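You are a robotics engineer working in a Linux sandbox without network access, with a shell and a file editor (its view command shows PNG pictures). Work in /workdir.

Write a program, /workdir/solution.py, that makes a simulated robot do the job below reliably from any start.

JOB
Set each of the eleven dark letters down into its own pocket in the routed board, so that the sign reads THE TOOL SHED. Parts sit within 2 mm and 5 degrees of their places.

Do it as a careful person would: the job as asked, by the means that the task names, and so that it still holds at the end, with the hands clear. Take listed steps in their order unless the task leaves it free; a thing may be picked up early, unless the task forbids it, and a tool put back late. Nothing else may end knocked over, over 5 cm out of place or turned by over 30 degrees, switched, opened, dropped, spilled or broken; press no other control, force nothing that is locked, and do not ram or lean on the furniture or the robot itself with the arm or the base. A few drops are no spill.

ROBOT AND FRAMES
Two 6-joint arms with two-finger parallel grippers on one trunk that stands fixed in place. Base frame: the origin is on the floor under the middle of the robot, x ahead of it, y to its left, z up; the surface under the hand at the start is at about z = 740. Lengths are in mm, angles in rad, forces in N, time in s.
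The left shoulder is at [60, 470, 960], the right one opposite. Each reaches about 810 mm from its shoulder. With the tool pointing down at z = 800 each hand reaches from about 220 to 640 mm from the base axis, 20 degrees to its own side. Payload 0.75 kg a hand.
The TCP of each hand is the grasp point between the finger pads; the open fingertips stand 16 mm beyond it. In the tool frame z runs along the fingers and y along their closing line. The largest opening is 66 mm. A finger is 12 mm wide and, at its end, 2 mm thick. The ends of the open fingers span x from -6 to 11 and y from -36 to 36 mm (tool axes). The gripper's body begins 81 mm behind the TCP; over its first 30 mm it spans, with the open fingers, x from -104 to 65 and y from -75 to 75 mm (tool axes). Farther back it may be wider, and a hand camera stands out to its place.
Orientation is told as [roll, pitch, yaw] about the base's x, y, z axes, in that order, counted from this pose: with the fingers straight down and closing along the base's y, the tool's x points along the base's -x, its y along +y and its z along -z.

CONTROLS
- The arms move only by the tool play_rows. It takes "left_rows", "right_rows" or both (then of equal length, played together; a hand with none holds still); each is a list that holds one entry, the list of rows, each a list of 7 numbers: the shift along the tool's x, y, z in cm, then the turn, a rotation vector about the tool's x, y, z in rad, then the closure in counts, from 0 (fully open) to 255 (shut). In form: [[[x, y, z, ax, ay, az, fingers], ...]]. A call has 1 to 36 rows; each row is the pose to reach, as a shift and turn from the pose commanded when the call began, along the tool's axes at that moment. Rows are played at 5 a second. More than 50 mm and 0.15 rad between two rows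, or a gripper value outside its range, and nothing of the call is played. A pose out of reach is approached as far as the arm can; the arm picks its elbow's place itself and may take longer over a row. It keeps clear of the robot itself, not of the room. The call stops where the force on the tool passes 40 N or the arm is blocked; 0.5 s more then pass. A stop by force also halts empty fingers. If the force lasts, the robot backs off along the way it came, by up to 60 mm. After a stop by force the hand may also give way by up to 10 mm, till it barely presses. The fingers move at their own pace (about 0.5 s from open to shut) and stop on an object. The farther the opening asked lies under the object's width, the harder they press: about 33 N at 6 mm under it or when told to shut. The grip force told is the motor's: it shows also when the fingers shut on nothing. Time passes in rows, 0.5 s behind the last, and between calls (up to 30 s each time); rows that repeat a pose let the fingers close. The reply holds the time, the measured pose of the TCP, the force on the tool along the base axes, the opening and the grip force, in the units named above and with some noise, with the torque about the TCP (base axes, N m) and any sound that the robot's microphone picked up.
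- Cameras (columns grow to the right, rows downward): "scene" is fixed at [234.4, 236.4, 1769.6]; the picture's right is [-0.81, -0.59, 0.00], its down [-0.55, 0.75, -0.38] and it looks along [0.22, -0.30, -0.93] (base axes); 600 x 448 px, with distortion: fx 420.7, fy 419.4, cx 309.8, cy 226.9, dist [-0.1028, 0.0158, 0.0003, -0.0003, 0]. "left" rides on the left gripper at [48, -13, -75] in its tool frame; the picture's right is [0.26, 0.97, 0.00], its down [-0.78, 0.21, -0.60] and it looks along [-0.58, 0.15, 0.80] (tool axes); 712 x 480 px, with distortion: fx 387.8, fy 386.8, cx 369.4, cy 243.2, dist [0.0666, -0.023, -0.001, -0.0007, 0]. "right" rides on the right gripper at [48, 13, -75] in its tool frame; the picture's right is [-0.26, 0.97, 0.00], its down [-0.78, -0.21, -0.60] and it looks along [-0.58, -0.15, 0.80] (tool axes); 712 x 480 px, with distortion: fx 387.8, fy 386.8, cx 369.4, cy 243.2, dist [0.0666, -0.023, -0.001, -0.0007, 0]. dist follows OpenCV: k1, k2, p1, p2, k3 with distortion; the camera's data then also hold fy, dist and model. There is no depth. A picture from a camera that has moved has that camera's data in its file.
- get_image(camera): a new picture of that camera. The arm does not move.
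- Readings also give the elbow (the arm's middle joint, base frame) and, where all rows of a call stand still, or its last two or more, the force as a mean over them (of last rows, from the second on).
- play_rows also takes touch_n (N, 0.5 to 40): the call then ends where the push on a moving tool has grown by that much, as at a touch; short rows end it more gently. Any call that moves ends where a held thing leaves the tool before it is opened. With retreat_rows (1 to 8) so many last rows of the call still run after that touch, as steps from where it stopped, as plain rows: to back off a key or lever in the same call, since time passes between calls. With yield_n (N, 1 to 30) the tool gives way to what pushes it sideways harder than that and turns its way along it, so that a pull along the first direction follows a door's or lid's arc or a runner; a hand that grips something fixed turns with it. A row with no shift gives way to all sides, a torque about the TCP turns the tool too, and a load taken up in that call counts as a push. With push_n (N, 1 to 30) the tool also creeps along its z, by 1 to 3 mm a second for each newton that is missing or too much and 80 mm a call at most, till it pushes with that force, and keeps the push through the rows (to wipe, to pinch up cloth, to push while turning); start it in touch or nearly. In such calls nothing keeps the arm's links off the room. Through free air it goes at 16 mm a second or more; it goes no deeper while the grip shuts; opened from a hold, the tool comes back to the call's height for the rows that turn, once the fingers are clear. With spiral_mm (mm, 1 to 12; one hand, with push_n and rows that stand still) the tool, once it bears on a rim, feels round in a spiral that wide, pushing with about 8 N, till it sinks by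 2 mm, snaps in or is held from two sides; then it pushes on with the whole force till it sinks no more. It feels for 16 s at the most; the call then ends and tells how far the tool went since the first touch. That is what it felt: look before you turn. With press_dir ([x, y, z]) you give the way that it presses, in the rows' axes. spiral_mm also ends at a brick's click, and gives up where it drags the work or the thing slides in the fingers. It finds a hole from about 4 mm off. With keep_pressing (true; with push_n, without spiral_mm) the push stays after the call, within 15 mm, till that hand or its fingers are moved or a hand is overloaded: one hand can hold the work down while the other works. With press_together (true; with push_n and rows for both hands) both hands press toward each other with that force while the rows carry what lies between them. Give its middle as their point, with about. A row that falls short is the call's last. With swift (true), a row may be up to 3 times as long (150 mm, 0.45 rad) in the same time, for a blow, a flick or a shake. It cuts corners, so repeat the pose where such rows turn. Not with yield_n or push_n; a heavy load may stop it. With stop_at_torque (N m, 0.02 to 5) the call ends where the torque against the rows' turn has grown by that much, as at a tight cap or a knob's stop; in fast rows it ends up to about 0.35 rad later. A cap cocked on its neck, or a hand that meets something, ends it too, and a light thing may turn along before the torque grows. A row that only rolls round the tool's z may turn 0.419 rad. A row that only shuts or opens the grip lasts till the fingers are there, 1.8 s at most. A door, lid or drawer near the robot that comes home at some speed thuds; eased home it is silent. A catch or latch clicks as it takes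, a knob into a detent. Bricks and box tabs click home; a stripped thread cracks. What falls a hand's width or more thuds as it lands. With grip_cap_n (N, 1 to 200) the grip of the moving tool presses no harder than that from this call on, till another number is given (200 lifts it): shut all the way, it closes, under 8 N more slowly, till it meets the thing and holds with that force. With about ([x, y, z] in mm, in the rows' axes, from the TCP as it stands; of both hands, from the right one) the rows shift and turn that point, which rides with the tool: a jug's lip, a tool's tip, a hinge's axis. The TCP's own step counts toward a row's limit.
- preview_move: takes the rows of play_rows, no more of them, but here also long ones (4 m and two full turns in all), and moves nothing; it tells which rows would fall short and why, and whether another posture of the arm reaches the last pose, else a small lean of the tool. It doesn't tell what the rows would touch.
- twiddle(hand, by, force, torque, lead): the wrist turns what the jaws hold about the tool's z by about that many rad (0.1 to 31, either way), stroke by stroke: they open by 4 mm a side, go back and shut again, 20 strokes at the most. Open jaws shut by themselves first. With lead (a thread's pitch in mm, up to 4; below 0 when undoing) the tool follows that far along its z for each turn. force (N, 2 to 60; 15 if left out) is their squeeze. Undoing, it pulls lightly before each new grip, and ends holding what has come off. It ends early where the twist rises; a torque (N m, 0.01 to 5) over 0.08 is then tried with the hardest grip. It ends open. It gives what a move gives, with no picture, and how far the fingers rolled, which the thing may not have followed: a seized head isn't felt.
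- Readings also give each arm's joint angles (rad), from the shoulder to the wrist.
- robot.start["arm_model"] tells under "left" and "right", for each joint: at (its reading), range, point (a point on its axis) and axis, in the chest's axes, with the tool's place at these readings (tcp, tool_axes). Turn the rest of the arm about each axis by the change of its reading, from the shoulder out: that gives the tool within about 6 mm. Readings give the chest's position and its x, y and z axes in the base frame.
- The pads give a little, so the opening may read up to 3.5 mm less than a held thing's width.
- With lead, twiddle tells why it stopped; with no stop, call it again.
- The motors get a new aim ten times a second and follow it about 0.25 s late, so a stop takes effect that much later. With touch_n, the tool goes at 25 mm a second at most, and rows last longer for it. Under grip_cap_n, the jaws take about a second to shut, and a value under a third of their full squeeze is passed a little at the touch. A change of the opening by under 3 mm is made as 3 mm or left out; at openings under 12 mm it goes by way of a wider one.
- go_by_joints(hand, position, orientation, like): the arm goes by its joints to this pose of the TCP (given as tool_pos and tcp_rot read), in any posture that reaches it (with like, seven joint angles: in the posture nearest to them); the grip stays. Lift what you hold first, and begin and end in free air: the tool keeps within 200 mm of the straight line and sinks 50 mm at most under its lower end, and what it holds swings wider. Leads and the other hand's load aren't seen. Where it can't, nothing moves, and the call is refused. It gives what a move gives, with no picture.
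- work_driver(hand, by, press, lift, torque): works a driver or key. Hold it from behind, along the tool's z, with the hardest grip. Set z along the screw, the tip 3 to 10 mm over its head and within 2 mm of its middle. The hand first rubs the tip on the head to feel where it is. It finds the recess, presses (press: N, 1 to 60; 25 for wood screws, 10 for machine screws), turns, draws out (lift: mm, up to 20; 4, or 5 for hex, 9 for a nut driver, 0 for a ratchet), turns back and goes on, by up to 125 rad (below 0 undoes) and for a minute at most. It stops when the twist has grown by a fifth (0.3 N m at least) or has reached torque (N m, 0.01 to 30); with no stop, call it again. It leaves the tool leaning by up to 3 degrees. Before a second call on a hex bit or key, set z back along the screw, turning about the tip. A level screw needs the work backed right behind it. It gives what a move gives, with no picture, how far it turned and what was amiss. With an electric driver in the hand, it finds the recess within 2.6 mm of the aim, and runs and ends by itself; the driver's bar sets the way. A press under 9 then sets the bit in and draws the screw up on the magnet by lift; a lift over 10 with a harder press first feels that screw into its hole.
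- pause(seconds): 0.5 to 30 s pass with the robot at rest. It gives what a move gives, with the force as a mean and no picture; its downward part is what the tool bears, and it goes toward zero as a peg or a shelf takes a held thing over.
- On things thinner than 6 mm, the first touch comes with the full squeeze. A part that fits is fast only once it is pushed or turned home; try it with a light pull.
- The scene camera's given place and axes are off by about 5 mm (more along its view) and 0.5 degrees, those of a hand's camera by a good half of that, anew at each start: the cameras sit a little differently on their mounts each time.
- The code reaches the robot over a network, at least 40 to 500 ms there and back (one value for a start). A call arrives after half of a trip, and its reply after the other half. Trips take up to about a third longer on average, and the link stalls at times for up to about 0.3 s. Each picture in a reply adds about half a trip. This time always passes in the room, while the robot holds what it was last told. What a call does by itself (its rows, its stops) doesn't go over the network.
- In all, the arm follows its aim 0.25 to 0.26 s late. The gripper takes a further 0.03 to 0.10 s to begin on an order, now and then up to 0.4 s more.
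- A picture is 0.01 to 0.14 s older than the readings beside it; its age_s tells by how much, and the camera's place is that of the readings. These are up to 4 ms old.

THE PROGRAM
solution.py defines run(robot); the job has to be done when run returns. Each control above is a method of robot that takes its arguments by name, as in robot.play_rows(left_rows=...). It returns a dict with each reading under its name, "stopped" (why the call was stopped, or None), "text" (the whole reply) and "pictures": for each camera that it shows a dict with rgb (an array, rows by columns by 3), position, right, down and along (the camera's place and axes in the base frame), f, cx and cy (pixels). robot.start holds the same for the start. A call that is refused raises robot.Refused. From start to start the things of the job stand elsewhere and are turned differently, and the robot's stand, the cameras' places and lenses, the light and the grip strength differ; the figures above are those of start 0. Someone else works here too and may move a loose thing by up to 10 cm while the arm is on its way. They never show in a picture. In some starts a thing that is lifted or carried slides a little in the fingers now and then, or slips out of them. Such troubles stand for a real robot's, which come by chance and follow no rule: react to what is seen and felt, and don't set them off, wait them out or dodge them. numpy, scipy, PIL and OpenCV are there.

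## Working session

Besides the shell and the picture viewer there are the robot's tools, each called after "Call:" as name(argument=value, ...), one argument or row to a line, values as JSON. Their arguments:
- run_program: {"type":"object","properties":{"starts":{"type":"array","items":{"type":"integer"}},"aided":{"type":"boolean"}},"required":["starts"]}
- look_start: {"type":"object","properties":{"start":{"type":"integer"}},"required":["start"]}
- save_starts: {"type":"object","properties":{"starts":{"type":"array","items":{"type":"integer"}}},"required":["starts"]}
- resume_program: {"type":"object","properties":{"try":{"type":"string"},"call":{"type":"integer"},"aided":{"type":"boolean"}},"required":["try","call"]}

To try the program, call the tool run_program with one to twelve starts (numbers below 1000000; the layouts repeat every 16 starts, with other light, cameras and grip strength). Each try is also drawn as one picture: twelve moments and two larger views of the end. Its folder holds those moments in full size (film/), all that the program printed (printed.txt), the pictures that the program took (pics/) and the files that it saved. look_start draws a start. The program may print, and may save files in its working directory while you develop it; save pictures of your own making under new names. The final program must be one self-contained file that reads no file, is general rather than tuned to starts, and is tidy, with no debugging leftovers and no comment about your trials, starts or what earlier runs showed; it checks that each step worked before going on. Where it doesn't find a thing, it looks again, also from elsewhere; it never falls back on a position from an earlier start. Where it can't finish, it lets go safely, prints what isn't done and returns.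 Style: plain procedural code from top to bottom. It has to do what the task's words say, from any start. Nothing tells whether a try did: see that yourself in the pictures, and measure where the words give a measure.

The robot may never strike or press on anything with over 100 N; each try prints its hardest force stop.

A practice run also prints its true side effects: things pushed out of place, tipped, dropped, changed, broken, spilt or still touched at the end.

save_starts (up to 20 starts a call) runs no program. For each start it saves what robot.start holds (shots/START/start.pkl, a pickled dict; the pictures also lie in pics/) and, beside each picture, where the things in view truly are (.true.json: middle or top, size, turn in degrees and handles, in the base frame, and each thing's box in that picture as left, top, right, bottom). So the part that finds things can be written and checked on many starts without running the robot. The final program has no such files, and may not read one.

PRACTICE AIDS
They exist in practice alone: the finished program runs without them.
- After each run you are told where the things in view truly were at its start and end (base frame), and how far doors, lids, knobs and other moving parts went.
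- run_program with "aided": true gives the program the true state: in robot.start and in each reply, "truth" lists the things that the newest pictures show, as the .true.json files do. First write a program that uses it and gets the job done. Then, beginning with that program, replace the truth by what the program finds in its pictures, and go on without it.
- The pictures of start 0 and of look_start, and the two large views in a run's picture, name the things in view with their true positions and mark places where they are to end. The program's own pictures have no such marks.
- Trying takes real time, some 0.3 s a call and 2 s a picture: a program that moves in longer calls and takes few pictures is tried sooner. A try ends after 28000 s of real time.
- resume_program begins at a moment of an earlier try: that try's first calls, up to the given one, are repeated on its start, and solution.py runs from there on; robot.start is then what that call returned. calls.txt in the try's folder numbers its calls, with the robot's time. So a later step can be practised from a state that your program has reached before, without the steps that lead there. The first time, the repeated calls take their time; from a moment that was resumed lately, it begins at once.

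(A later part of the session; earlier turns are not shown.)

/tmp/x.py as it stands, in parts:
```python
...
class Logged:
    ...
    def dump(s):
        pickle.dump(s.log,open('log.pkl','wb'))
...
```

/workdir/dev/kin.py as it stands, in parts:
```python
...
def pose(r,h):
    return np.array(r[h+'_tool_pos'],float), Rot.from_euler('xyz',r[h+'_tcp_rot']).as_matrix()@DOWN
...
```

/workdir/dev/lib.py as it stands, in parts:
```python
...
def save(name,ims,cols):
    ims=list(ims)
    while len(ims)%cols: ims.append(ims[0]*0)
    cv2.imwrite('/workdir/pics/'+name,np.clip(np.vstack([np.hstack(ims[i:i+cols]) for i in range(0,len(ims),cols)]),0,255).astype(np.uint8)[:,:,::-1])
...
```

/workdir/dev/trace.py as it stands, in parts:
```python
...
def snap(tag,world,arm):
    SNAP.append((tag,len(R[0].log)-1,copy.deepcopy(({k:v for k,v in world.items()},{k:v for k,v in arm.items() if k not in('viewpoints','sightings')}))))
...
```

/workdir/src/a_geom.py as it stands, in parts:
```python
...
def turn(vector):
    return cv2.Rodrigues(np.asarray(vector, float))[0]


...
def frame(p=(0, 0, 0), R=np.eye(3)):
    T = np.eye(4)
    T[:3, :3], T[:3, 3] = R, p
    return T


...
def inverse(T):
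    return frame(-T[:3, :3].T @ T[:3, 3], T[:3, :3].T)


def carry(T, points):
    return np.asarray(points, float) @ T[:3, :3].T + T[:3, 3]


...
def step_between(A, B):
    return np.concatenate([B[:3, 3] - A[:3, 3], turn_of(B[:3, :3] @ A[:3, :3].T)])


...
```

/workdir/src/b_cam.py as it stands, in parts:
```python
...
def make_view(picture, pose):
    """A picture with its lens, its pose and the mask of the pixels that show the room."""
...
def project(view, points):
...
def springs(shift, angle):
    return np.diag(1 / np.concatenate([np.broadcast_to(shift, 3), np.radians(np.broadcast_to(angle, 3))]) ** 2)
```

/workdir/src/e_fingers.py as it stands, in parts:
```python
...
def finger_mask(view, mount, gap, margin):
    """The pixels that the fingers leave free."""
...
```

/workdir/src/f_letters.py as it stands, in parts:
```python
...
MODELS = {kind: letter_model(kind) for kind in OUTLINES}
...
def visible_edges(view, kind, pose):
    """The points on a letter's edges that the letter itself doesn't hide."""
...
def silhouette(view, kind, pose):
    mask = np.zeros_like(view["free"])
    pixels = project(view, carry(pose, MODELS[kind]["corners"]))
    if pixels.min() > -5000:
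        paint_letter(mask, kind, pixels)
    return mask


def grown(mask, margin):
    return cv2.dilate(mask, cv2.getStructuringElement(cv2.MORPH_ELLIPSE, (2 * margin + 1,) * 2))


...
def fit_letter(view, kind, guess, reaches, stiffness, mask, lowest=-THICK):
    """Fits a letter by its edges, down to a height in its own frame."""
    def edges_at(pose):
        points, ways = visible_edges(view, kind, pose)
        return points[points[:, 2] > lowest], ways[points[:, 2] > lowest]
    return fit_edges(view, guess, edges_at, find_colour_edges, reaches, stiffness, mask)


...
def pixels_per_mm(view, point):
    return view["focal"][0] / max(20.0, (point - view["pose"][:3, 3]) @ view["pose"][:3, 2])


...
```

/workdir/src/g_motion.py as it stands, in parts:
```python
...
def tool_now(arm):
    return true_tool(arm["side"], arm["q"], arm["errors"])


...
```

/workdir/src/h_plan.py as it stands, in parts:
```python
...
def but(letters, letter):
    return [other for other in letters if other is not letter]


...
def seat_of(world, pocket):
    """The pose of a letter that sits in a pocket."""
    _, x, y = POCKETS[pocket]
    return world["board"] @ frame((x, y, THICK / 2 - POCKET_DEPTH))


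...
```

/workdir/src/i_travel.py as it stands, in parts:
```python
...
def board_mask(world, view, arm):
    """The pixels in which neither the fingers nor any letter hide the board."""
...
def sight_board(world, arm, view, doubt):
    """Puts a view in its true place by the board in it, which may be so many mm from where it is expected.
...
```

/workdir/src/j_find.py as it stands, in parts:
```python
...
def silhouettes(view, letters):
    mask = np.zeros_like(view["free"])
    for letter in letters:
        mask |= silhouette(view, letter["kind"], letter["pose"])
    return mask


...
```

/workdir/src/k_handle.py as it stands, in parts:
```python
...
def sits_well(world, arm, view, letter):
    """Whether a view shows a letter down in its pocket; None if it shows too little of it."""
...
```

```bash
cd /workdir; grep -v "observe" runs/014_start3/printed.txt | cut -c1-260 | head -125
```

```text
[5 5s] board ('(492.0 2.0 758.0 y-90 t0.0)', '(699.1 29.0 740.0 y-95 t0.0)')
[24 32s] calibrated right True 7 [ 0.    0.   -0.01 -0.02  0.04  0.04] [ 0.88  3.32 -1.02]
[25 32s] viewpoints 840 0.7s
[45 67s] calibrated left True 7 [-0.    0.   -0.    0.02 -0.04 -0.02] [-11.05   1.9    0.67]
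[46 67s] viewpoints 775 0.6s
[56 93s] == pocket 0 T 2 ('left', '(487.4 377.5 748.8 y147 t0.1)', ((0, 0), 180), 46, 'lean 8', 'cost 1.6', 'direct') 0.1s
[60 101s]   pinch off [ 1.7   0.08 -0.36] [ 0.03 -0.2   0.02]
[61 103s]   picked gap 45.2 grip 24.7
[62 103s]   hold ['0.92/96', '0.92/96']  [-0.7   0.13  0.15] [-0.19 -0.14 -0.34] TRUE t d[-0.7  0.2  1.6] y147.0 t0
[64 108s]   hold ['0.87/75', '0.94/76']  [-0.28  0.01  0.75] [-0.3   1.55 -0.16] TRUE t d[ 0.4 -0.7  2.5] y-91.0 t1
[68 113s]   sank 4 2.4,-1.6,11.4 0.4,-0.2,8.8 -0.4,-0.4,2.9 -0.3,0.7,-2.2 rot [0.2  0.18 0.19]
[72 117s]   sits T 0.81/88 [ 0.33  0.04 -1.23] [-1.06  0.29 -0.79] TRUE t d[ 0. -0.  0.] y-91.0 t0
[72 117s] == pocket 1 H 2 ('left', '(367.5 289.1 748.8 y70 t0.1)', ((0, 0), 270), 32, 'lean 12', 'cost 1.7', 'direct') 0.2s
[76 126s]   pinch off [ 0.78 -0.34 -0.3 ] [-0.06  0.16 -0.01]
[77 128s]   picked gap 30.8 grip 24.6
[78 128s]   hold ['0.74/143', '0.75/143']  [ 0.18  0.16 -1.  ] [-0.84 -0.35 -0.35] TRUE h d[ 0.  -0.2  0.9] y-110.0 t0
[80 134s]   hold ['0.35/100', '0.93/88']  [-1.95 -0.01  7.94] [-0.04 -4.74  0.06] TRUE h d[-0.2 -0.2  1.1] y90.0 t5
[88 142s]   sank 8 -0.8,0.5,4.1 0.0,1.0,5.4 -1.2,1.2,7.1 1.0,-1.6,10.4 -0.2,-0.5,9.8 -0.4,0.3,3.7 0.8,-0.8,3.3 0.9,-0.8,-0.4 rot [0.07 0.26 0.16]
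[92 146s]   sits H 0.75/113 [ 0.36 -0.19  0.04] [-1.   -1.39  0.56] TRUE h d[ 1. -1.  0.] y90.0 t0
[92 146s] == pocket 2 E 2 ('left', '(551.4 270.5 748.4 y-106 t0.1)', ((-2, 0), 180), 46, 'lean 24', 'cost 2.8', 'direct') 0.1s
[97 159s]   pinch off [ 0.09  0.47 -0.44] [ 0.06 -0.03  0.13]
[98 160s]   picked gap 45.2 grip 25.1
[99 160s]   hold ['0.73/165', '0.73/165']  [ 0.19  0.17 -0.38] [-0.78 -0.43 -0.43] TRUE e d[ 0.3 -0.5  0.9] y-106.0 t0
[101 164s]   hold ['0.47/123', '0.70/116']  [-1.92 -0.06  2.24] [ 0.5  -9.06  0.33] TRUE e d[ 0.8 -1.3 -0. ] y-90.0 t3
[118 184s]   NO SINK 17 -0.9,1.2,5.4 0.2,0.1,8.6 2.8,-0.4,7.4 2.9,-0.9,7.0 2.7,-0.7,7.0 2.0,-0.8,7.1 1.7,-0.7,7.0 1.4,-0.5,7.0 0.9,-0.3,6.9 0.7,-0.3,6.9 0.5,-0.1,6.9 0.4,-0.0,6.9 -1.5,1.8,4.5 -1.4,1.4,4.8 -1.1,1.1,4.1 -0.5,1.0,3.9 0.3,0.8,3.7 rot [ 0.   -0.26 
[120 186s]   hold ['0.73/128', '0.69/102']  [-0.05 -0.05  0.03] [0.17 0.03 0.03] TRUE e d[ 1.  -1.8 -0.6] y-90.0 t4
[132 199s]   sank 12 1.8,-1.5,13.3 0.6,-0.4,9.2 0.6,-0.6,9.0 0.3,-0.3,8.6 0.2,0.7,6.4 0.4,0.7,6.2 0.4,0.7,6.1 0.2,0.6,5.5 0.6,0.9,3.9 0.2,0.8,2.0 0.5,0.6,1.7 0.3,0.1,1.3 rot [-0.25 -0.13  0.03]
[136 203s]   SITS? False E 0.68/122 [0.22 0.32 0.94] [-1.33 -4.37  0.08] TRUE e d[ 0. -1.  0.] y-90.0 t0
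[175 282s] == pocket 2 E 1 ('right', '(371.3 -276.1 748.2 y-24 t0.2)', ((-2, 0), 0), 46, 'lean 12', 'cost 1.4', 'STAGE (332.0 2.0 749.0 y-90 t0.0)') 1.2s
[179 291s]   pinch off [ 1.24  0.5  -0.92] [ 0.04 -0.19  0.19]
[180 293s]   picked gap 44.8 grip 24.8
[182 296s]   hold ['0.75/163', '0.75/163']  [-0.6  -0.23  0.93] [0.76 0.56 0.37] TRUE e d[0.5 0.2 1.4] y-90.0 t1
[187 303s]   set down E (333.3 3.9 749.0 y-90 t0.0)
[226 382s] == pocket 2 E 1 ('left', '(333.6 4.3 748.2 y-89 t0.1)', ((0, -18.5), 270), 32, 'lean 20', 'cost 2.9', 'direct') 0.1s
[235 399s]   PICK FAILED gap 52.1 grip 0.1
[274 477s] == pocket 2 E 1 ('left', '(333.2 4.5 747.7 y-89 t0.1)', ((-2, 0), 0), 46, 'lean 24', 'cost 3.3', 'direct') 0.1s
[284 491s]   PICK FAILED gap 66.1 grip 0.0
[323 568s] == pocket 2 E 1 ('left', '(333.7 4.0 748.4 y-89 t0.4)', ((0, -18.5), 90), 32, 'lean 20', 'cost 3.4', 'direct') 0.1s
[330 581s]   pinch off [0.33 1.36 1.13] [ 0.35  0.05 -0.06]
[331 583s]   picked gap 31.2 grip 24.9
[332 583s]   hold ['0.76/120', '0.76/120']  [-0.48 -0.65  0.12] [ 0.33 -0.19  1.64] TRUE e d[-0.8  0.4  1.7] y-92.0 t0
[334 585s]   hold ['0.78/118', '0.78/118']  [-0.12  0.08  0.17] [0.18 0.55 0.1 ] TRUE e d[-0.9 -0.4  1.8] y-90.0 t1
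[354 611s]   NO SINK 20 1.4,1.8,16.6 3.5,-1.2,17.3 3.3,-1.5,16.9 3.0,-1.4,16.7 2.8,-1.1,16.6 2.8,-1.4,16.4 2.4,-1.4,16.6 -0.2,0.5,16.2 -0.2,0.5,16.2 -0.3,0.7,16.3 -0.4,0.7,16.1 -0.0,0.3,16.0 0.1,-0.2,16.1 -0.0,-0.4,16.1 -0.0,-0.5,16.0 -0.1,-0.5,16.1 -0.1,-0.5,
[356 612s]   hold ['0.74/123', '0.79/122']  [-0.25  0.22 -0.96] [-0.23 -0.85  0.11] TRUE e d[-1.  -0.9  1.4] y-90.0 t1
[376 637s]   NO SINK 20 -0.2,-0.3,16.4 0.7,-0.9,16.4 1.7,-2.0,16.7 1.9,-1.9,16.5 1.9,-1.3,16.5 2.1,-1.5,16.6 2.0,-1.4,16.9 1.4,-1.3,16.7 0.3,-0.1,16.7 0.1,0.4,16.8 -0.7,0.8,16.4 -0.8,0.9,16.4 -0.7,0.7,16.4 -0.6,0.6,16.3 -0.3,-0.0,16.4 -0.2,-0.2,16.4 0.1,-0.4,1
[378 639s]   hold ['0.76/120', '0.80/114']  [-0.02  0.02 -0.72] [-0.16 -0.56 -0.06] TRUE e d[-1.  -1.1  1.1] y-90.0 t1
[398 664s]   NO SINK 20 1.6,1.0,16.8 2.2,0.3,16.7 2.3,0.1,16.8 1.9,-0.9,17.2 2.4,-1.5,16.8 3.6,-2.3,16.9 3.2,-2.2,16.9 2.0,-1.2,17.2 0.8,-0.4,17.0 0.7,-0.4,17.0 0.7,-0.4,17.0 0.5,-0.3,17.0 0.4,-0.1,17.0 0.4,-0.1,17.0 0.1,0.2,17.4 -0.1,0.3,17.4 -0.3,0.5,17.4 -0
[400 667s]   hold ['0.79/131', '0.79/131']  [-0.12  0.11  0.04] [-0.96 -0.47 -0.25] TRUE e d[-0.4 -0.4  1.6] y-89.0 t1
[407 676s]   set down E (330.8 74.0 749.0 y-90 t0.0)
[443 740s] == pocket 2 E 1 ('left', '(330.8 73.5 748.1 y-89 t0.2)', ((0, 18.5), 270), 32, 'lean 28', 'cost 3.6', 'direct') 0.1s
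[452 753s]   pinch off [ 1.04 -2.14  2.78] [-0.51 -0.25  0.07]
[453 754s]   picked gap 31.2 grip 25.0
[454 754s]   hold ['0.88/144', '0.88/145']  [ 0.39 -0.61 -1.  ] [-0.28 -1.14  1.81] TRUE e d[ 1.1 -0.1  1.2] y-90.0 t1
[456 757s]   hold ['0.82/99', '0.82/99']  [-0.08 -0.01  0.04] [ 0.07 -0.01 -0.05] TRUE e d[ 0.5 -0.2  0.8] y-90.0 t1
[476 783s]   NO SINK 20 3.0,2.3,16.9 3.4,0.6,16.9 3.5,0.4,16.8 2.6,0.8,17.1 3.0,-0.3,16.8 3.4,-1.1,16.7 3.9,-1.2,16.1 3.2,-0.7,16.2 3.0,-0.6,16.2 2.3,-0.2,16.2 2.1,-0.1,16.2 1.8,0.1,16.3 1.9,0.5,16.3 1.7,0.5,16.3 1.6,0.4,16.3 1.6,0.4,16.3 0.5,0.0,16.2 0.5,-0.1
[478 784s]   hold ['0.61/102', '0.71/105']  [ 0.37  0.18 -1.18] [ 0.56 -1.91 -0.77] TRUE e d[-0.2 -0.2  0.9] y-89.0 t2
[498 809s]   NO SINK 20 1.3,-0.3,16.5 1.5,-0.6,16.5 1.6,-0.8,16.5 2.3,-1.1,16.6 2.2,-1.2,16.6 3.1,-1.7,16.7 3.5,-1.9,16.3 2.7,-1.4,16.3 1.9,-0.5,16.4 1.7,-0.3,16.4 1.6,-0.1,16.4 0.9,0.5,16.4 0.8,0.6,16.4 0.7,0.6,16.4 0.5,0.6,16.5 0.5,0.6,16.3 0.5,0.5,16.3 0.4,
[500 811s]   hold ['0.64/111', '0.72/117']  [ 0.23  0.29 -1.13] [ 0.51 -1.75 -0.61] TRUE e d[ 0.3 -1.   0.6] y-89.0 t2
[520 836s]   NO SINK 20 2.0,-0.1,17.2 2.5,-0.1,16.7 2.5,-0.1,16.9 3.0,-0.5,16.9 3.1,-0.5,16.7 3.4,-1.0,16.9 3.8,-1.2,16.5 3.3,-0.8,16.6 2.9,-0.8,16.6 2.7,-0.6,16.6 1.7,0.1,16.8 1.6,0.2,16.8 1.5,0.3,16.6 1.5,0.4,16.7 1.5,0.4,16.7 1.4,0.4,16.7 1.2,0.4,16.7 1.2,0
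[522 839s]   hold ['0.80/150', '0.80/150']  [0.2  0.35 0.18] [ 0.29  1.01 -1.04] TRUE e d[0.7 0.6 0.1] y-89.0 t2
[529 848s]   set down E (331.5 74.0 749.0 y-90 t0.0)
[565 914s] == pocket 2 E 1 ('left', '(330.8 74.5 748.0 y-90 t0.2)', ((0, 18.5), 90), 32, 'lean 28', 'cost 4.3', 'direct') 0.1s
[574 927s]   pinch off [0.23 0.44 1.28] [ 0.02 -0.05 -0.02]
[575 928s]   picked gap 30.8 grip 24.7
[576 928s]   hold ['0.71/127', '0.71/127']  [ 0.02 -0.14 -0.09] [-0.21  0.79 -0.52] TRUE e d[-0.6  0.3  0.6] y-90.0 t1
[578 931s]   hold ['0.67/108', '0.70/107']  [ 0.04  0.06 -0.04] [0.13 0.02 0.08] TRUE e d[-0.5 -0.7  0.6] y-89.0 t1
[598 956s]   NO SINK 20 2.8,0.9,16.6 3.8,-0.3,16.8 3.9,-0.4,16.8 3.5,-0.2,16.7 2.2,0.5,16.6 3.5,-0.3,16.6 3.9,-0.2,16.4 3.3,-0.1,16.4 2.8,0.1,16.2 2.7,0.2,16.1 2.5,0.1,16.2 2.4,0.2,16.2 2.3,0.2,16.2 2.3,0.1,16.2 2.2,0.1,16.2 1.9,-0.0,16.1 1.6,-0.0,16.2 1.5,-0.
[600 958s]   hold ['0.74/111', '0.66/111']  [-0.37  0.08 -0.24] [-0.19  0.97  0.24] TRUE e d[-1.3 -0.7  1.1] y-90.0 t2
[620 983s]   NO SINK 20 0.7,-0.2,16.8 1.6,-0.8,16.6 2.0,-1.2,16.6 2.3,-2.0,16.8 2.2,-1.9,16.9 2.7,-2.0,16.3 2.3,-1.6,16.1 1.4,-0.7,16.5 0.8,-0.0,16.4 0.7,0.1,16.4 0.6,0.2,16.4 0.6,0.2,16.4 0.5,0.2,16.4 0.5,0.3,16.4 0.4,0.3,16.4 0.4,0.3,16.4 0.3,0.4,16.4 0.3,0.
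[622 984s]   hold ['0.74/112', '0.69/108']  [-0.24  0.01 -0.41] [-0.26  0.81  0.08] TRUE e d[-1.6 -0.4  1.6] y-90.0 t2
[642 1009s]   NO SINK 20 2.0,0.7,16.4 2.5,0.4,16.1 2.7,-0.7,16.4 2.7,-0.9,16.5 2.7,-0.8,16.3 3.1,-0.9,16.0 2.8,-0.6,16.0 2.5,-0.5,16.1 1.6,0.2,16.0 1.5,0.3,16.0 1.5,0.4,16.0 1.2,0.4,16.0 0.8,0.3,16.1 0.7,0.4,16.1 0.7,0.4,16.1 0.5,0.4,16.1 0.5,0.2,16.1 0.5,0.1,
[644 1013s]   hold ['0.76/133', '0.75/133']  [ 0.02  0.06 -0.8 ] [-0.95  0.77  0.29] TRUE e d[-0.  -0.6  0.3] y-89.0 t2
[649 1020s]   set down E (329.8 74.6 749.0 y-90 t0.0)
[649 1020s] == pocket 3 T 1 ('right', '(528.8 -293.1 748.3 y-87 t0.3)', ((0, 0), 0), 46, 'lean 28', 'cost 3.3', 'direct') 0.0s
[655 1032s]   pinch off [ 1.53  0.41 -0.07] [ 0.22  0.17 -0.35]
[656 1034s]   picked gap 45.2 grip 24.8
[657 1034s]   hold ['0.95/57', '0.95/57']  [ 0.31 -0.18 -0.84] [ 0.31  0.18 -0.3 ] TRUE t d[-0.9  0.4  0.8] y-87.0 t1
[659 1037s]   hold ['0.94/50', '0.95/53']  [-0.03  0.02  0.  ] [0.01 0.02 0.06] TRUE t d[-1.  -0.3  0.5] y-90.0 t0
[667 1046s]   sank 8 2.8,1.4,13.2 1.5,0.2,9.4 -0.9,1.1,7.8 -1.0,0.6,7.8 0.1,-1.0,7.9 0.6,-0.9,5.0 -0.4,-0.4,2.7 -0.4,-0.3,-0.3 rot [-0.14 -0.1  -0.17]
[671 1050s]   sits T 0.93/73 [-0.51  0.44 -1.14] [-0.51 -0.15 -0.09] TRUE t d[-1. -0.  0.] y-90.0 t0
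[671 1050s] == pocket 4 O 2 ('right', '(623.5 -259.4 748.1 y81 t0.3)', ((0, 0), 90), 32, 'lean 20', 'cost 2.2', 'direct') 0.2s
[676 1063s]   pinch off [-0.19  0.42  0.05] [ 0.16  0.05 -0.22]
[677 1065s]   picked gap 31.2 grip 24.7
[678 1065s]   hold ['0.77/121', '0.77/121']  [-0.22 -0.18  0.47] [ 0.88 -0.7   0.16] TRUE o d[-0.7  0.2  0.7] y-99.0 t0
[680 1068s]   hold ['0.72/90', '0.74/91']  [ 0.09  0.04 -0.08] [-0.07 -0.01 -0.12] TRUE o d[-0.2 -0.5  0.7] y-90.0 t1
[684 1072s]   sank 4 0.6,-0.1,8.9 0.3,-0.6,7.9 -0.2,-0.1,3.4 -0.0,0.2,-0.5 rot [ 0.01 -0.34  0.04]
[688 1076s]   sits O 0.66/107 [-0.07 -0.38 -0.74] [ 0.1  -0.32 -0.14] TRUE o d[-1. -1.  0.] y-90.0 t0
[688 1076s] == pocket 5 O 1 ('left', '(623.6 290.3 747.3 y121 t0.6)', ((0, 0), 90), 32, 'lean 20', 'cost 2.0', 'STAGE (332.0 -68.0 749.0 y60 t0.0)') 0.8s
[698 1097s]   pinch off [-0.9   0.35  1.69] [-0.03  0.21  0.24]
[699 1099s]   picked gap 31.2 grip 24.8
[701 1104s]   hold ['0.66/122', '0.66/122']  [-0.45  0.06  0.72] [-0.28 -0.08 -0.09] TRUE o d[0.4 0.3 0.2] y-120.0 t1
[707 1111s]   set down O (332.2 -66.4 749.0 y60 t0.0)
[707 1111s] == pocket 5 O 1 ('right', '(332.2 -66.4 749.0 y60 t0.0)', ((0, 0), 90), 32, 'lean 12', 'cost 1.6', 'direct') 0.1s
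[715 1130s]   pinch off [-0.28 -0.67  1.47] [-0.26  0.07 -0.5 ]
[716 1132s]   picked gap 31.2 grip 25.3
[717 1132s]   hold ['0.70/140', '0.71/141']  [-0.43 -0.23  0.19] [ 1.21 -1.56 -0.3 ] TRUE o d[ 0.1 -0.8  1. ] y-120.0 t0
[719 1135s]   hold ['0.77/87', '0.79/85']  [-0.06 -0.02  0.13] [-0.07 -0.03 -0.08] TRUE o d[-0.8 -0.3  1.7] y-90.0 t2
[728 1146s]   sank 9 -0.8,-0.2,7.1 1.1,-0.9,7.3 -0.3,-0.3,7.4 0.7,0.6,4.7 1.2,0.6,4.3 1.2,0.6,4.4 1.1,0.6,4.4 -0.8,-0.2,1.3 -0.8,-0.2,0.9 rot [ 0.18 -0.71  0.18]
[732 1149s]   sits O 0.63/114 [ 0.44 -0.46  0.7 ] [-1.69  0.64  0.02] TRUE o d[-1. -1.  0.] y-90.0 t0
[732 1149s] == pocket 6 L 1 ('left', '(523.0 352.5 748.3 y110 t0.1)', ((-11.5, 5), 90), 9, 'lean 12', 'cost 2.2', 'STAGE (332.0 -68.0 749.0 y-0 t0.0)') 0.9s
[742 1170s]   pinch off [ 0.78 -0.65  2.78] [-0.19 -0.24  0.23]
[743 1171s]   picked gap 8.0 grip 24.9
[746 1180s]   hold ['0.88/56', '0.88/56']  [ 0.48  0.06 -0.83] [-0.02  0.16 -0.16] TRUE l d[0.1 0.2 1.1] y1.0 t1
[751 1187s]   set down L (331.8 -64.8 749.0 y0 t0.0)
[751 1187s] == pocket 6 L 1 ('right', '(331.8 -64.8 749.0 y0 t0.0)', ((-11.5, 0), 0), 46, 'lean 8', 'cost 2.1', 'direct') 0.1s
[757 1200s]   pinch off [1.15 1.32 0.48] [ 0.16 -0.36  0.04]
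[758 1202s]   picked gap 45.2 grip 25.4
[759 1202s]   hold ['0.86/100', '0.86/100']  [-0.77 -0.51 -0.16] [ 0.65 -0.33  0.26] TRUE l d[-0.6  1.1  3. ] y0.0 t0
[761 1206s]   hold ['0.84/73', '0.87/71']  [ 0.    0.1  -0.02] [ 0.15 -0.13  0.09] TRUE l d[-0.2 -0.   2.1] y-90.0 t1
[768 1214s]   sank 7 -2.2,-1.5,5.0 0.3,-0.7,7.7 1.3,0.5,10.2 -0.3,0.2,6.9 -0.1,0.7,10.4 -0.1,-0.0,3.3 -0.1,-0.8,-2.2 rot [-0.1   0.04 -0.02]
[772 1218s]   sits L 0.81/83 [ 0.14  0.02 -0.87] [1.09 1.02 0.36] TRUE l d[ 0. -1.  0.] y-90.0 t0
[772 1218s] == pocket 7 S 1 ('right', '(460.1 -261.9 747.5 y99 t0.3)', ((0, 0), 180), 46, 'lean 28', 'cost 3.2', 'direct') 0.1s
[777 1224s]   pinch off [ 0.48 -0.15 -0.26] [ 0.31 -0.25 -0.06]
[778 1226s]   picked gap 45.2 grip 25.3
[779 1226s]   hold ['0.77/168', '0.77/168']  [ 0.69 -0.05 -0.97] [0.38 0.68 0.56] TRUE s d[-0.4  0.2  0.2] y-81.0 t0
[781 1230s]   hold ['0.66/107', '0.66/107']  [-0.07  0.01  0.05] [-0.02  0.01  0.  ] TRUE s d[-0.8 -0.1  0.9] y-90.0 t1
[789 1240s]   sank 8 0.5,1.3,8.6 0.5,-0.3,8.7 1.9,0.8,5.5 2.0,1.0,5.5 1.9,0.9,5.6 0.9,0.0,4.6 -0.7,-0.6,3.3 -0.4,-0.9,0.6 rot [ 0.69 -0.52 -0.14]
[793 1244s]   sits S 0.74/119 [-0.17 -0.12 -0.64] [-0.07 -1.65 -0.25] TRUE s d[-1. -1.  0.] y-90.0 t0
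[793 1244s] == pocket 8 H 1 ('right', '(654.4 -325.5 747.9 y168 t0.5)', ((11.5, 0), 0), 46, 'lean 20', 'cost 2.7', 'direct') 0.2s
[800 1259s]   pinch off [ 0.33 -1.39 -0.82] [-0.15 -0.21 -0.15]
[801 1261s]   picked gap 44.8 grip 24.8
[802 1261s]   hold ['0.73/151', '0.73/151']  [ 0.51 -0.19  0.61] [ 0.83  0.38 -0.19] TRUE h d[-0.1 -0.1  0.3] y-11.0 t1
[805 1270s]   hold ['0.70/112', '0.70/110']  [ 0.11  0.07 -0.3 ] [-0.11  0.12  0.04] TRUE h d[-0.4 -0.7  0.5] y90.0 t0
[812 1278s]   sank 7 0.6,1.2,10.9 0.6,1.0,9.0 0.3,-1.1,7.4 -1.3,-1.7,7.1 -0.9,0.3,9.0 0.6,0.2,2.9 0.2,0.1,-1.4 rot [ 0.08 -0.07 -0.1 ]
[816 1281s]   sits H 0.70/122 [ 0.27 -0.22  0.2 ] [-0.09 -1.63 -0.21] TRUE h d[-1. -1.  0.] y90.0 t0
```

```bash
cd /workdir; head -22 runs/014_start4/printed.txt | cut -c1-330; grep -n "Or\|pocket 5" runs/014_start4/printed.txt | head -3; awk '/== pocket 5/{f=1} f{print; n++} n>24{exit}' runs/014_start4/printed.txt | cut -c1-260
```

```text
[8 10s] board ('(502.0 -24.0 758.0 y-90 t0.0)', '(679.0 -24.1 740.0 y-91 t0.0)')
[28 45s] calibrated right True 7 [-0.    0.    0.01 -0.01 -0.05 -0.  ] [ -3.49 -21.05   0.49]
[29 45s] viewpoints 751 0.6s
[49 84s] calibrated left True 7 [-0.01 -0.   -0.    0.03 -0.01  0.01] [  4.61 -24.89  -2.55]
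[50 84s] viewpoints 891 0.7s
[53 95s]   observe right (300.1 -360.2 946.4 y-100 t151.9) 0.5s +S(420.5 -281.2 748.7 y129 t0.0) s1.2 TRUE s d[-0.5  0.2  0.3] y-52.0 t0 puzzles [[593, -414]]
[55 100s]   observe right (539.6 -299.4 878.3 y150 t151.6) 0.6s +H(592.2 -404.5 748.9 y27 t0.1) s1.6 TRUE h d[-1.2 -0.5  0.1] y27.0 t0; +T(505.0 -300.6 748.9 y-108 t0.1) s1.8 TRUE t d[-1.  -0.4  0.1] y-108.0 t0 puzzles [[686, -294]]
[58 108s]   observe left (299.5 360.5 945.3 y100 t152.1) 0.5s +H(466.7 236.5 748.8 y43 t0.1) s1.2 TRUE h d[0.3 0.5 0.2] y-137.0 t0 puzzles [[452, 309], [473, 513]]
[60 112s]   observe left (419.7 421.3 878.5 y100 t152.1) 0.3s +L(452.0 322.7 748.7 y108 t0.2) s1.7 TRUE l d[-0.   0.3  0.3] y108.0 t0 puzzles [[470, 513]]
[62 116s]   observe left (599.5 359.3 942.5 y100 t151.8) 0.5s +O(635.3 235.8 748.9 y97 t0.2) s1.3 TRUE o d[-0.3  0.2  0.1] y-82.0 t0; +E(559.2 233.1 748.6 y-101 t0.1) s1.4 TRUE e d[-0.2 -0.1  0.4] y-101.0 t0; +T(613.9 350.7 749.0 y-174 t0.1) s1.4 TRUE t d[ 0.1 -0.7  0. ] y-174.0 t0 puzzles []
[65 124s]   observe right (599.3 -420.3 880.3 y-100 t151.7) 0.7s +D(682.8 -285.0 748.6 y-163 t0.1) s1.6 TRUE d d[-1.8 -1.   0.4] y-162.0 t0 puzzles [[758, -309], [473, -405]]
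[67 130s]   observe right (539.3 -419.5 878.8 y150 t151.7) 0.2s +E(486.1 -389.1 748.9 y-40 t0.1) s1.8 TRUE e d[-1.1 -0.9  0.1] y-40.0 t0 puzzles []
[69 134s]   observe right (660.6 -359.8 881.8 y-140 t169.6) 0.3s +O(771.5 -310.0 748.7 y94 t0.1) s1.4 TRUE o d[-2.5 -2.   0.3] y-86.0 t0 puzzles []
[69 134s] == pocket 0 T 2 ('left', '(613.9 350.7 749.0 y-174 t0.1)', ((0, -5), 270), 9, 'lean 8', 'cost 2.1', 'direct') 0.1s
[72 144s]   observe left (612.1 360.7 793.2 y-84 t172.2) 0.2s  puzzles []
[74 147s]   pinch off [ 0.86 -0.48  0.13] [ 0.03  0.01 -0.33]
[75 149s]   picked gap 7.9 grip 33.2
[76 149s]   hold ['0.69/80', '0.69/80']  [ 0.47  0.09 -0.52] [-0.69 -0.57 -0.02] TRUE t d[ 0.6 -0.5  0.3] y-174.0 t0
[79 159s]   hold ['0.79/51', '0.80/53']  [-0.34  0.03 -0.03] [ 0.04 -0.07 -0.18] TRUE t d[ 0.1 -0.3  0.3] y-90.0 t1
[82 164s]   sank 3 -0.1,-0.3,8.5 -0.7,0.1,2.1 -0.3,0.4,-0.3 rot [0.01 0.2  0.12]
[86 169s]   sits T 0.70/74 [0.25 0.67 0.36] [ 0.16  1.96 -0.12] TRUE t d[0. 0. 0.] y-90.0 t0
[86 169s] == pocket 1 H 2 ('left', '(466.7 236.5 748.8 y43 t0.1)', ((0, 0), 270), 32, 'lean 12', 'cost 1.8', 'direct') 0.3s
63:[203 376s] == pocket 5 O 1 None 0.2s
64:[203 376s] == pocket 5 O 1 ('right', '(771.5 -310.0 748.7 y94 t0.1)', ((0, 0), 270), 32, 'lean 53', 'cost 19.9', 'STAGE (342.0 -164.0 749.0 y60 t0.0)') 0.7s
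72:[215 402s] == pocket 5 O 1 ('right', '(771.7 -311.7 748.7 y93 t0.2)', ((0, 0), 270), 32, 'lean 53', 'cost 19.8', 'STAGE (342.0 -24.0 749.0 y120 t0.0)') 0.6s
[203 376s] == pocket 5 O 1 None 0.2s
[203 376s] == pocket 5 O 1 ('right', '(771.5 -310.0 748.7 y94 t0.1)', ((0, 0), 270), 32, 'lean 53', 'cost 19.9', 'STAGE (342.0 -164.0 749.0 y60 t0.0)') 0.7s
[203 376s] == CLEARING D
[205 384s]   observe right (681.4 -283.9 794.5 y-162 t147.5) 0.6s  puzzles []
[207 388s]   pinch off [-0.09 -1.1  -1.12] [-0.13  0.2  -0.37]
[208 390s]   picked gap 45.2 grip 33.4
[210 394s]   hold ['0.68/112', '0.68/112']  [-1.46 -0.26  0.6 ] [0.14 0.81 0.09] TRUE d d[-1.6  1.3  1.5] y150.0 t0
[210 394s]   observe right (339.9 -163.4 795.1 y150 t148.2) 0.0s  puzzles []
[215 402s]   set down D (343.2 -162.2 749.0 y150 t0.0)
[215 402s] == pocket 5 O 1 ('right', '(771.7 -311.7 748.7 y93 t0.2)', ((0, 0), 270), 32, 'lean 53', 'cost 19.8', 'STAGE (342.0 -24.0 749.0 y120 t0.0)') 0.6s
[217 410s]   observe right (760.6 -310.8 793.2 y-155 t126.9) 0.4s  puzzles []
[219 414s]   pinch off [1.13 0.04 1.07] [-0.07 -0.24  0.16]
[220 416s]   picked gap 31.0 grip 32.8
[222 423s]   hold ['0.20/89', '0.25/88'] MULTI 0.51 [-0.11 -0.21 -4.54] [ 0.31  6.12 -0.77] TRUE o d[4.1 4.  1.2] y-50.0 t8
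[222 423s]   observe right (332.9 -27.8 792.5 y-129 t127.2) 0.0s  puzzles []
[227 432s]   set down O (342.3 -22.7 749.0 y120 t0.0)
[227 432s] == pocket 5 O 1 ('right', '(342.3 -22.7 749.0 y120 t0.0)', ((0, 0), 90), 32, 'lean 16', 'cost 1.7', 'direct') 0.1s
[229 439s]   observe right (336.6 -25.5 795.2 y30 t163.7) 0.2s +O(343.8 -18.2 748.0 y132 t0.1) s2.9 TRUE o d[1.2 0.2 1. ] y-48.0 t0; GONE O(342.3 -22.7 749.0 y120 t0.0) puzzles []
[233 445s]   pinch off [1.22 1.35 2.34] [ 0.07  0.03 -0.11]
[234 447s]   picked gap 30.7 grip 32.9
[235 447s]   hold ['0.71/127', '0.71/127']  [ 1.31 -0.19 -2.48] [ 0.29 -0.88  0.25] TRUE o d[ 0.4 -0.1  1.1] y-48.0 t0
[237 450s]   hold ['0.77/91', '0.79/88']  [-0.1   0.03  0.21] [ 0.04 -0.04 -0.  ] TRUE o d[-0.9 -0.2  0.9] y-90.0 t1
[243 459s]   sank 6 -0.4,-1.3,7.0 -0.4,-0.3,6.9 -0.5,0.3,7.4 -0.7,-0.3,4.7 -0.0,-0.0,3.2 -0.0,-0.1,-0.7 rot [ 0.06 -0.01 -0.03]
[247 463s]   sits O 0.62/111 [ 0.26 -0.29  0.72] [-1.17  0.54  0.24] TRUE o d[-1. -1.  0.] y-90.0 t0
[247 463s] == pocket 6 L 1 ('left', '(452.0 322.7 748.7 y108 t0.2)', ((-11.5, 0), 180), 46, 'lean 8', 'cost 1.8', 'STAGE (342.0 -24.0 749.0 y-0 t0.0)') 0.9s
```

```bash
cd /workdir/dev; cat >> lib.py <<'E'
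def load(run):
    return pickle.load(open(f'/workdir/runs/{run}/log.pkl','rb')),pickle.load(open(f'/workdir/runs/{run}/snap.pkl','rb'))
def view_at(L,i,arm):
    v=make_view(L[i][2]['pictures'][arm['side']],tool_now(arm)@arm['mount']); v['free']=finger_mask(v,arm['mount'],arm['gap'],4); return v
def dots(im,view,kind,pose,col,z=1,c=(0,0),lowest=-99):
    P=visible_edges(view,kind,pose)[0]; P=P[P[:,2]>lowest]
    for p in (project(view,carry(pose,P))-c)*z+(z-1)/2: cv2.circle(im,(int(p[0]*4),int(p[1]*4)),4,col,-1,cv2.LINE_AA,2)
def crop(view,pose,items,size=400,mm=80,gain=1.5,lowest=-99):
    z=size/(mm*pixels_per_mm(view,pose[:3,3])); c=project(view,pose[:3,3])-size/2/z
    im=np.clip(cv2.warpAffine(view['rgb']*gain,np.array([[z,0,-z*c[0]+(z-1)/2],[0,z,-z*c[1]+(z-1)/2]]),(size,size),flags=cv2.INTER_CUBIC),0,255).astype(np.uint8)
    for kind,p,col in items: dots(im,view,kind,p,col,z,c,lowest)
    return im
E
cat > q8.py <<'E'
from lib import *
ims=[]; D=[]
for run in ('014_start3','014_start4'):
    L,S=load(run); seen=set()
    for tag,i,(w,arm) in S:
        if not tag.startswith('sits'): continue
        p=int(tag[4:]); l=[l for l in w['letters'] if l['pocket']==p][0]
        v=view_at(L,i,arm); vb=dict(v,free=board_mask(w,v,arm)); c=sight_board(w,arm,vb,0); v['pose']=vb['pose']
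        r=sits_well(w,arm,v,l)
        if r is None: continue
        key=(p,tuple(np.round(v['pose'][:3,3]/20)))
        if key in seen: continue
        seen.add(key); D.append((run,i,p,w,arm,{k:x for k,x in v.items()},l,c))
        if r is False:
            seat=seat_of(w,p); im=crop(v,seat,[(l['kind'],seat,(0,255,0))],lowest=0); cv2.putText(im,'%s %d %s b%d'%(run[-2:],i,l['kind'],c),(3,15),0,0.5,(255,255,255)); ims.append(im)
print(len(D),len(ims)); save('q8.png',ims[:12],4); pickle.dump(D,open('seats.pkl','wb'))
E
python3 q8.py; grep -n "STOPPED\|SOUND" ../runs/014_*/printed.txt | cut -c1-250; grep -h "SITS? False" ../runs/014_*/printed.txt | cut -c1-120
```

```text
51 20
../runs/014_start3/printed.txt:304:[940 1505s] STOPPED play_rows stopped in row 16 (right hand): the force on the tool passed its limit at 40 N (the readings are from after the stop); the commanded pose is now the measured one
[136 203s]   SITS? False E 0.68/122 [0.22 0.32 0.94] [-1.33 -4.37  0.08] TRUE e d[ 0. -1.  0.] y-90.0 t0
[874 1384s]   SITS? False E 0.67/122 [-0.13  0.07 -0.78] [-2.83 -3.56  1.  ] TRUE e d[-1. -1.  0.] y-90.0 t0
[938 1497s]   SITS? False S 0.78/82 [-0.19 -0.66 -2.3 ] [ 1.27 -1.1  -0.12] TRUE s d[-1. -1.  0.] y-90.0 t0
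[941 1505s]   SITS? False D 0.73/96 [-0.2   0.44 -1.79] [-1.74  0.85  1.18] TRUE d d[-1. -1.  0.] y-89.0 t0
[941 1505s]   SITS? False O 0.73/114 [ 0.42  0.1  -2.16] [-1.78 -0.28 -0.48] TRUE o d[-1. -1.  0.] y-90.0 t0
[1069 1770s]   SITS? False D 0.64/64 [-0.12  0.43 -1.84] [-2.18  0.33  1.03] TRUE d d[-1. -1.  0.] y-89.0 t0
[1069 1770s]   SITS? False O 0.73/115 [ 0.8   0.05 -2.48] [-2.07 -0.61 -0.01] TRUE o d[-1. -1.  0.] y-90.0 t0
[1071 1772s]   SITS? False O 0.74/113 [ 1.28 -0.21 -2.25] [-0.78 -0.61 -0.71] TRUE o d[-1. -1.  0.] y-90.0 t0
[1073 1774s]   SITS? False O 0.79/46 [ 0.2  -0.04 -0.86] [-1.12  0.09 -0.64] TRUE o d[-1. -1.  0.] y-90.0 t0
[1229 2096s]   SITS? False D 0.66/71 [-0.09  0.46 -1.87] [-2.04  0.21  0.99] TRUE d d[-1. -1.  0.] y-89.0 t0
[1229 2096s]   SITS? False O 0.70/114 [ 0.63  0.07 -2.17] [-1.82 -0.33 -0.53] TRUE o d[-1. -1.  0.] y-90.0 t0
[303 571s]   SITS? False S 0.60/122 [-0.19 -0.26 -0.41] [ 0.69 -0.97 -0.5 ] TRUE s d[-1. -1.  0.] y90.0 t0
[373 708s]   SITS? False E 0.64/124 [ 0.38  0.82 -0.61] [-2.64 -3.85  0.1 ] TRUE e d[0. 0. 0.] y-90.0 t0
[477 894s]   SITS? False H 0.90/56 [-0.15 -1.33 -1.48] [-0.67 -0.43  0.23] TRUE h d[-1. -1.  0.] y90.0 t0
[477 894s]   SITS? False T 0.83/91 [ 0.53  0.56 -1.94] [-0.97 -0.4  -0.11] TRUE t d[-1.  0.  0.] y-90.0 t0
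[480 903s]   SITS? False D 0.65/55 [-0.33  0.49 -1.78] [-2.02 -0.1   0.28] TRUE d d[-1. -1.  0.] y-90.0 t0
[480 903s]   SITS? False O 0.68/116 [ 0.59  0.12 -2.21] [-1.36 -0.34 -0.06] TRUE o d[-1. -1.  0.] y-90.0 t0
[482 905s]   SITS? False O 0.74/116 [ 1.2   0.33 -1.74] [-0.52 -0.41 -0.26] TRUE o d[0. 0. 0.] y90.0 t0
[484 908s]   SITS? False O 0.79/50 [ 0.49  0.56 -0.68] [-0.97  0.19 -0.2 ] TRUE o d[0. 0. 0.] y90.0 t0
[641 1268s]   SITS? False T 0.81/91 [ 0.59  0.64 -2.17] [-0.74 -0.43 -0.08] TRUE t d[-1.  0.  0.] y-90.0 t0
[644 1276s]   SITS? False D 0.66/52 [-0.29  0.61 -1.8 ] [-2.1  -0.11  0.54] TRUE d d[-1. -1.  0.] y-90.0 t0
[644 1276s]   SITS? False O 0.70/116 [ 0.62  0.18 -2.24] [-1.34 -0.39  0.17] TRUE o d[-1. -1.  0.] y-90.0 t0
[807 1638s]   SITS? False T 0.82/91 [ 0.38  0.49 -1.73] [-1.09 -0.29 -0.19] TRUE t d[-1.  0.  0.] y-90.0 t0
[810 1647s]   SITS? False D 0.66/54 [-0.35  0.52 -1.83] [-1.93 -0.03  0.28] TRUE d d[-1. -1.  0.] y-90.0 t0
[810 1647s]   SITS? False O 0.69/116 [ 0.61  0.16 -2.28] [-1.68 -0.37 -0.02] TRUE o d[-1. -1.  0.] y-90.0 t0
[812 1649s]   SITS? False D 0.66/117 [-1.43 -0.32  1.37] [-0.19 -2.57 -0.24] TRUE d d[-1. -1.  0.] y-90.0 t0
```

View /workdir/pics/q8.png

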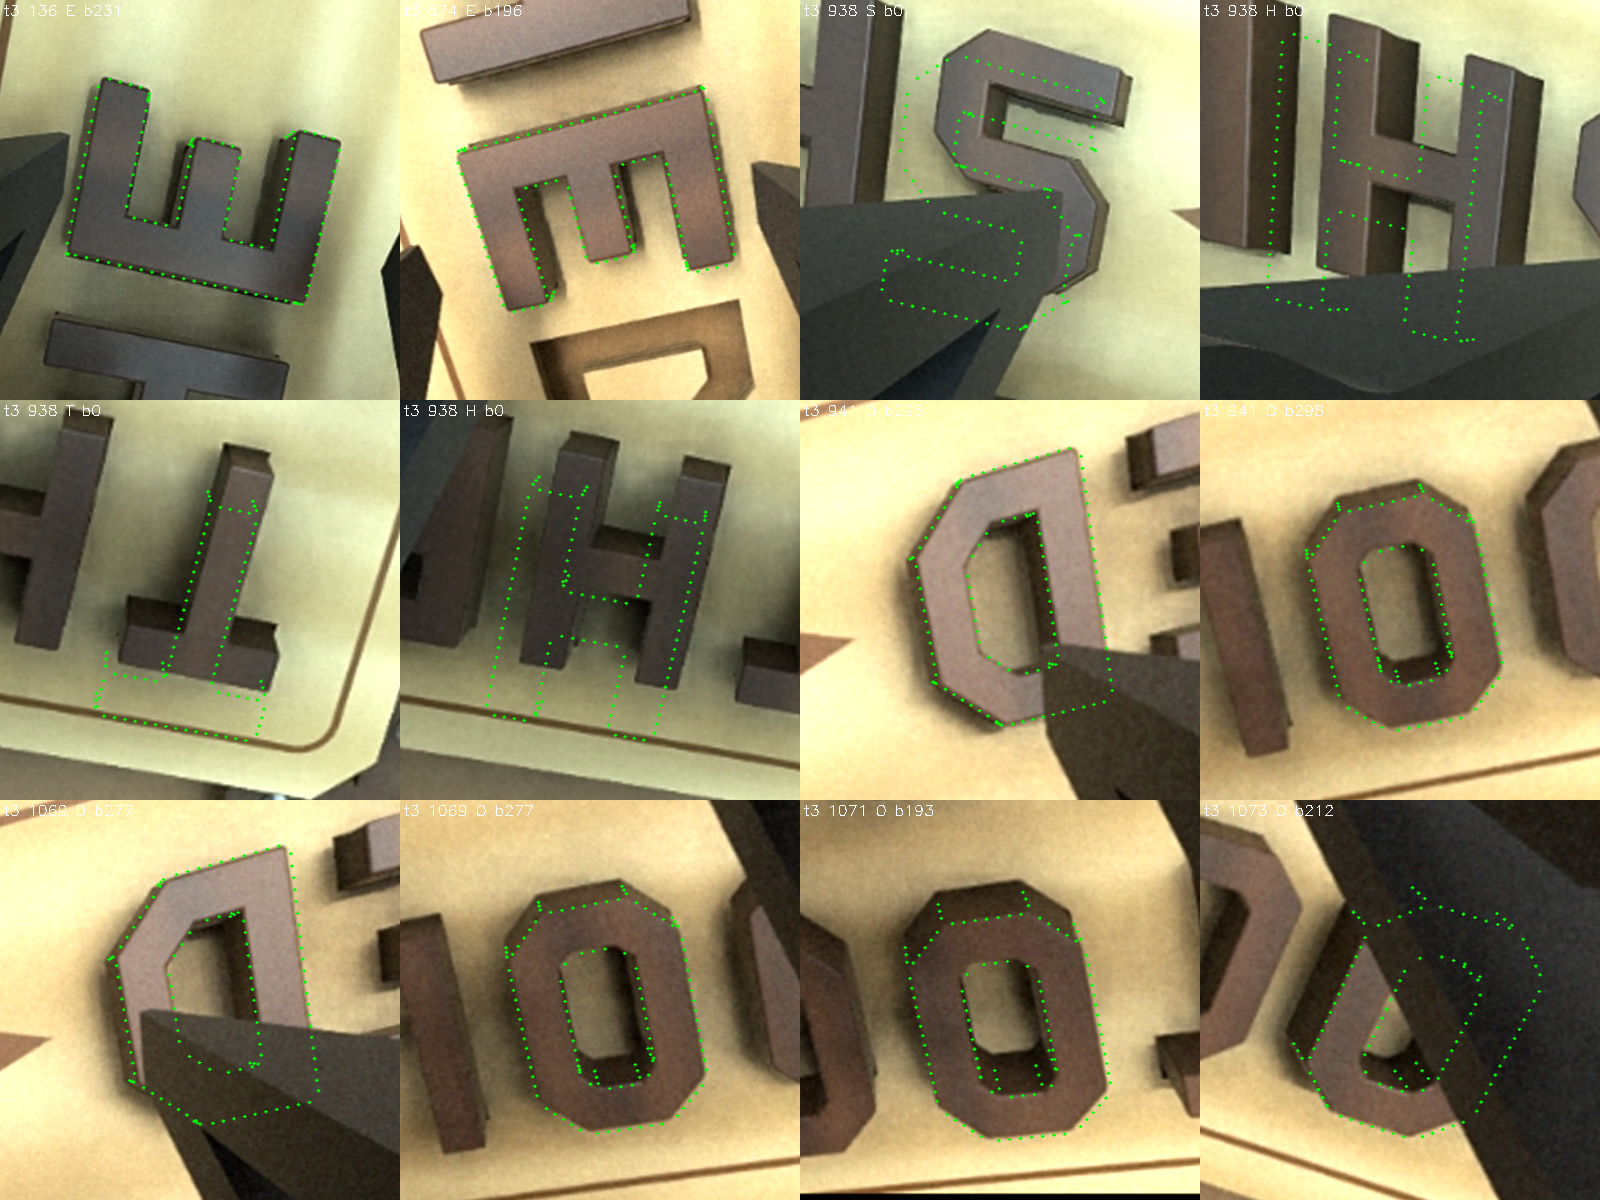

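```bash
cd /workdir/dev; sed -i 's/c=sight_board(w,arm,vb,0);/c=sight_board(w,arm,vb,0) or sight_board(w,arm,vb,16);/' q8.py; python3 q8.py; cat > q9.py <<'E'
from lib import *
D=pickle.load(open('seats.pkl','rb'))
def test(w,arm,view,letter,seat):
    kind=letter['kind']; own, scale = silhouette(view, kind, seat), pixels_per_mm(view, seat[:3, 3])
    mask = view["free"] & (1 - grown(silhouettes(view, but(w["letters"], letter)) & (1 - own), 1))
    p,s,n=fit_letter(view,kind,seat,[max(2,round(scale*m)) for m in (1.0,0.6,0.5)],springs((0.25,0.25,0.15),(0.15,0.15,0.5)),mask,0)
    d=step_between(seat,p)
    p2,s2,n2=fit_letter(view,kind,seat,[max(2,round(scale*m)) for m in (3,2.2,1.5,1,0.6,0.5)],springs(3,4),mask,0)
    a=carry(seat,MODELS[kind]['corners']); a=a[:len(a)//2]; b=carry(p2,MODELS[kind]['corners'])[:len(a)]
    img=np.linalg.norm(project(view,a)-project(view,b),axis=1).mean()/scale
    return s,s2,n,img,np.linalg.norm(d[:3])
def tilt(ax,ang,e): return frame(e,turn(np.array(ax)*np.radians(ang)))@frame(-np.array(e,float))
N={'ok':np.eye(4),'up3':frame((0,0,3)),'up6':frame((0.8,0,6)),'up6b':frame((0,-1,6)),'tx':tilt((1,0,0),7,(0,-23,-9)),'tx-':tilt((1,0,0),-7,(0,23,-9)),'ty':tilt((0,1,0),10,(16,0,-9)),'ty-':tilt((0,1,0),-10,(-16,0,-9))}
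for k,Pt in N.items():
    R=np.array([test(w,arm,v,l,seat_of(w,p)@inverse(Pt)) for run,i,p,w,arm,v,l,c in D if c]); R=R[R[:,2]>=45]
    print(k,len(R),'stiff',np.percentile(R[:,0],[0,10,50,90,100]),'gain',np.percentile(R[:,1]-R[:,0],[0,10,50,90,100]),'img',np.percentile(R[:,3],[0,10,50,90,100]),'d',np.percentile(R[:,4],[0,10,50,90,100]))
L,S=load('014_start3')
for i in (937,939,940): print(i,L[i][0],[ (k,L[i][2][k]) for k in ('left_joint angles','right_joint angles','right_ft_force','right_tool_pos')])
E
python3 q9.py
```

```text
51 17
ok 51 stiff [0.45 0.55 0.66 0.77 0.86] gain [-0.14  0.01  0.08  0.15  0.25] img [0.21 0.31 0.61 0.99 1.54] d [0.06 0.14 0.32 0.62 0.73]
up3 51 stiff [0.14 0.32 0.56 0.74 0.84] gain [-0.15  0.04  0.16  0.43  0.69] img [0.28 0.6  1.05 1.89 3.05] d [0.04 0.11 0.55 0.91 1.26]
up6 51 stiff [0.14 0.22 0.42 0.56 0.73] gain [0.01 0.12 0.22 0.34 0.62] img [0.92 1.11 1.75 2.96 3.78] d [0.04 0.11 0.34 0.61 0.88]
up6b 51 stiff [0.09 0.16 0.37 0.52 0.62] gain [0.12 0.17 0.34 0.45 0.7 ] img [1.01 1.33 2.02 3.29 4.44] d [0.15 0.19 0.45 0.81 0.92]
tx 51 stiff [0.09 0.23 0.39 0.53 0.72] gain [-0.    0.19  0.33  0.52  0.72] img [0.66 1.26 1.89 2.9  4.01] d [0.05 0.16 0.43 0.64 0.84]
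tx- 50 stiff [0.08 0.19 0.42 0.53 0.75] gain [-0.15  0.09  0.25  0.61  0.82] img [0.68 1.08 1.61 2.9  4.2 ] d [0.02 0.14 0.39 0.75 0.87]
ty 50 stiff [0.06 0.08 0.18 0.41 0.59] gain [0.03 0.21 0.5  0.69 0.75] img [0.54 1.55 2.85 3.56 3.93] d [0.05 0.1  0.32 0.64 1.09]
ty- 51 stiff [0.12 0.15 0.24 0.39 0.59] gain [0.03 0.15 0.43 0.57 0.67] img [0.58 1.8  2.7  3.44 3.73] d [0.01 0.15 0.38 0.62 0.78]
937 play_rows [('left_joint angles', [0.604, 1.23, 0.0, 0.258, 0.274, 2.012, 0.66]), ('right_joint angles', [0.532, -0.298, 0.0, 2.049, 0.024, 1.351, 0.503]), ('right_ft_force', [7.1, 4.9, -0.1]), ('right_tool_pos', [292.1, -328.2, 1011.1])]
939 play_rows [('left_joint angles', [0.527, -0.232, 0.0, 1.979, 0.016, 1.447, 0.515]), ('right_joint angles', [0.532, -0.3, 0.0, 2.051, 0.023, 1.353, 0.503]), ('right_ft_force', [6.0, 5.0, -0.2]), ('right_tool_pos', [291.6, -328.6, 1010.9])]
940 play_rows [('left_joint angles', [0.525, -0.234, 0.0, 1.981, 0.016, 1.447, 0.515]), ('right_joint angles', [0.613, 1.147, 0.0, 0.297, 0.293, 1.925, 0.641]), ('right_ft_force', [-5.5, -2.3, 1.1]), ('right_tool_pos', [478.4, -109.8, 880.8])]
```

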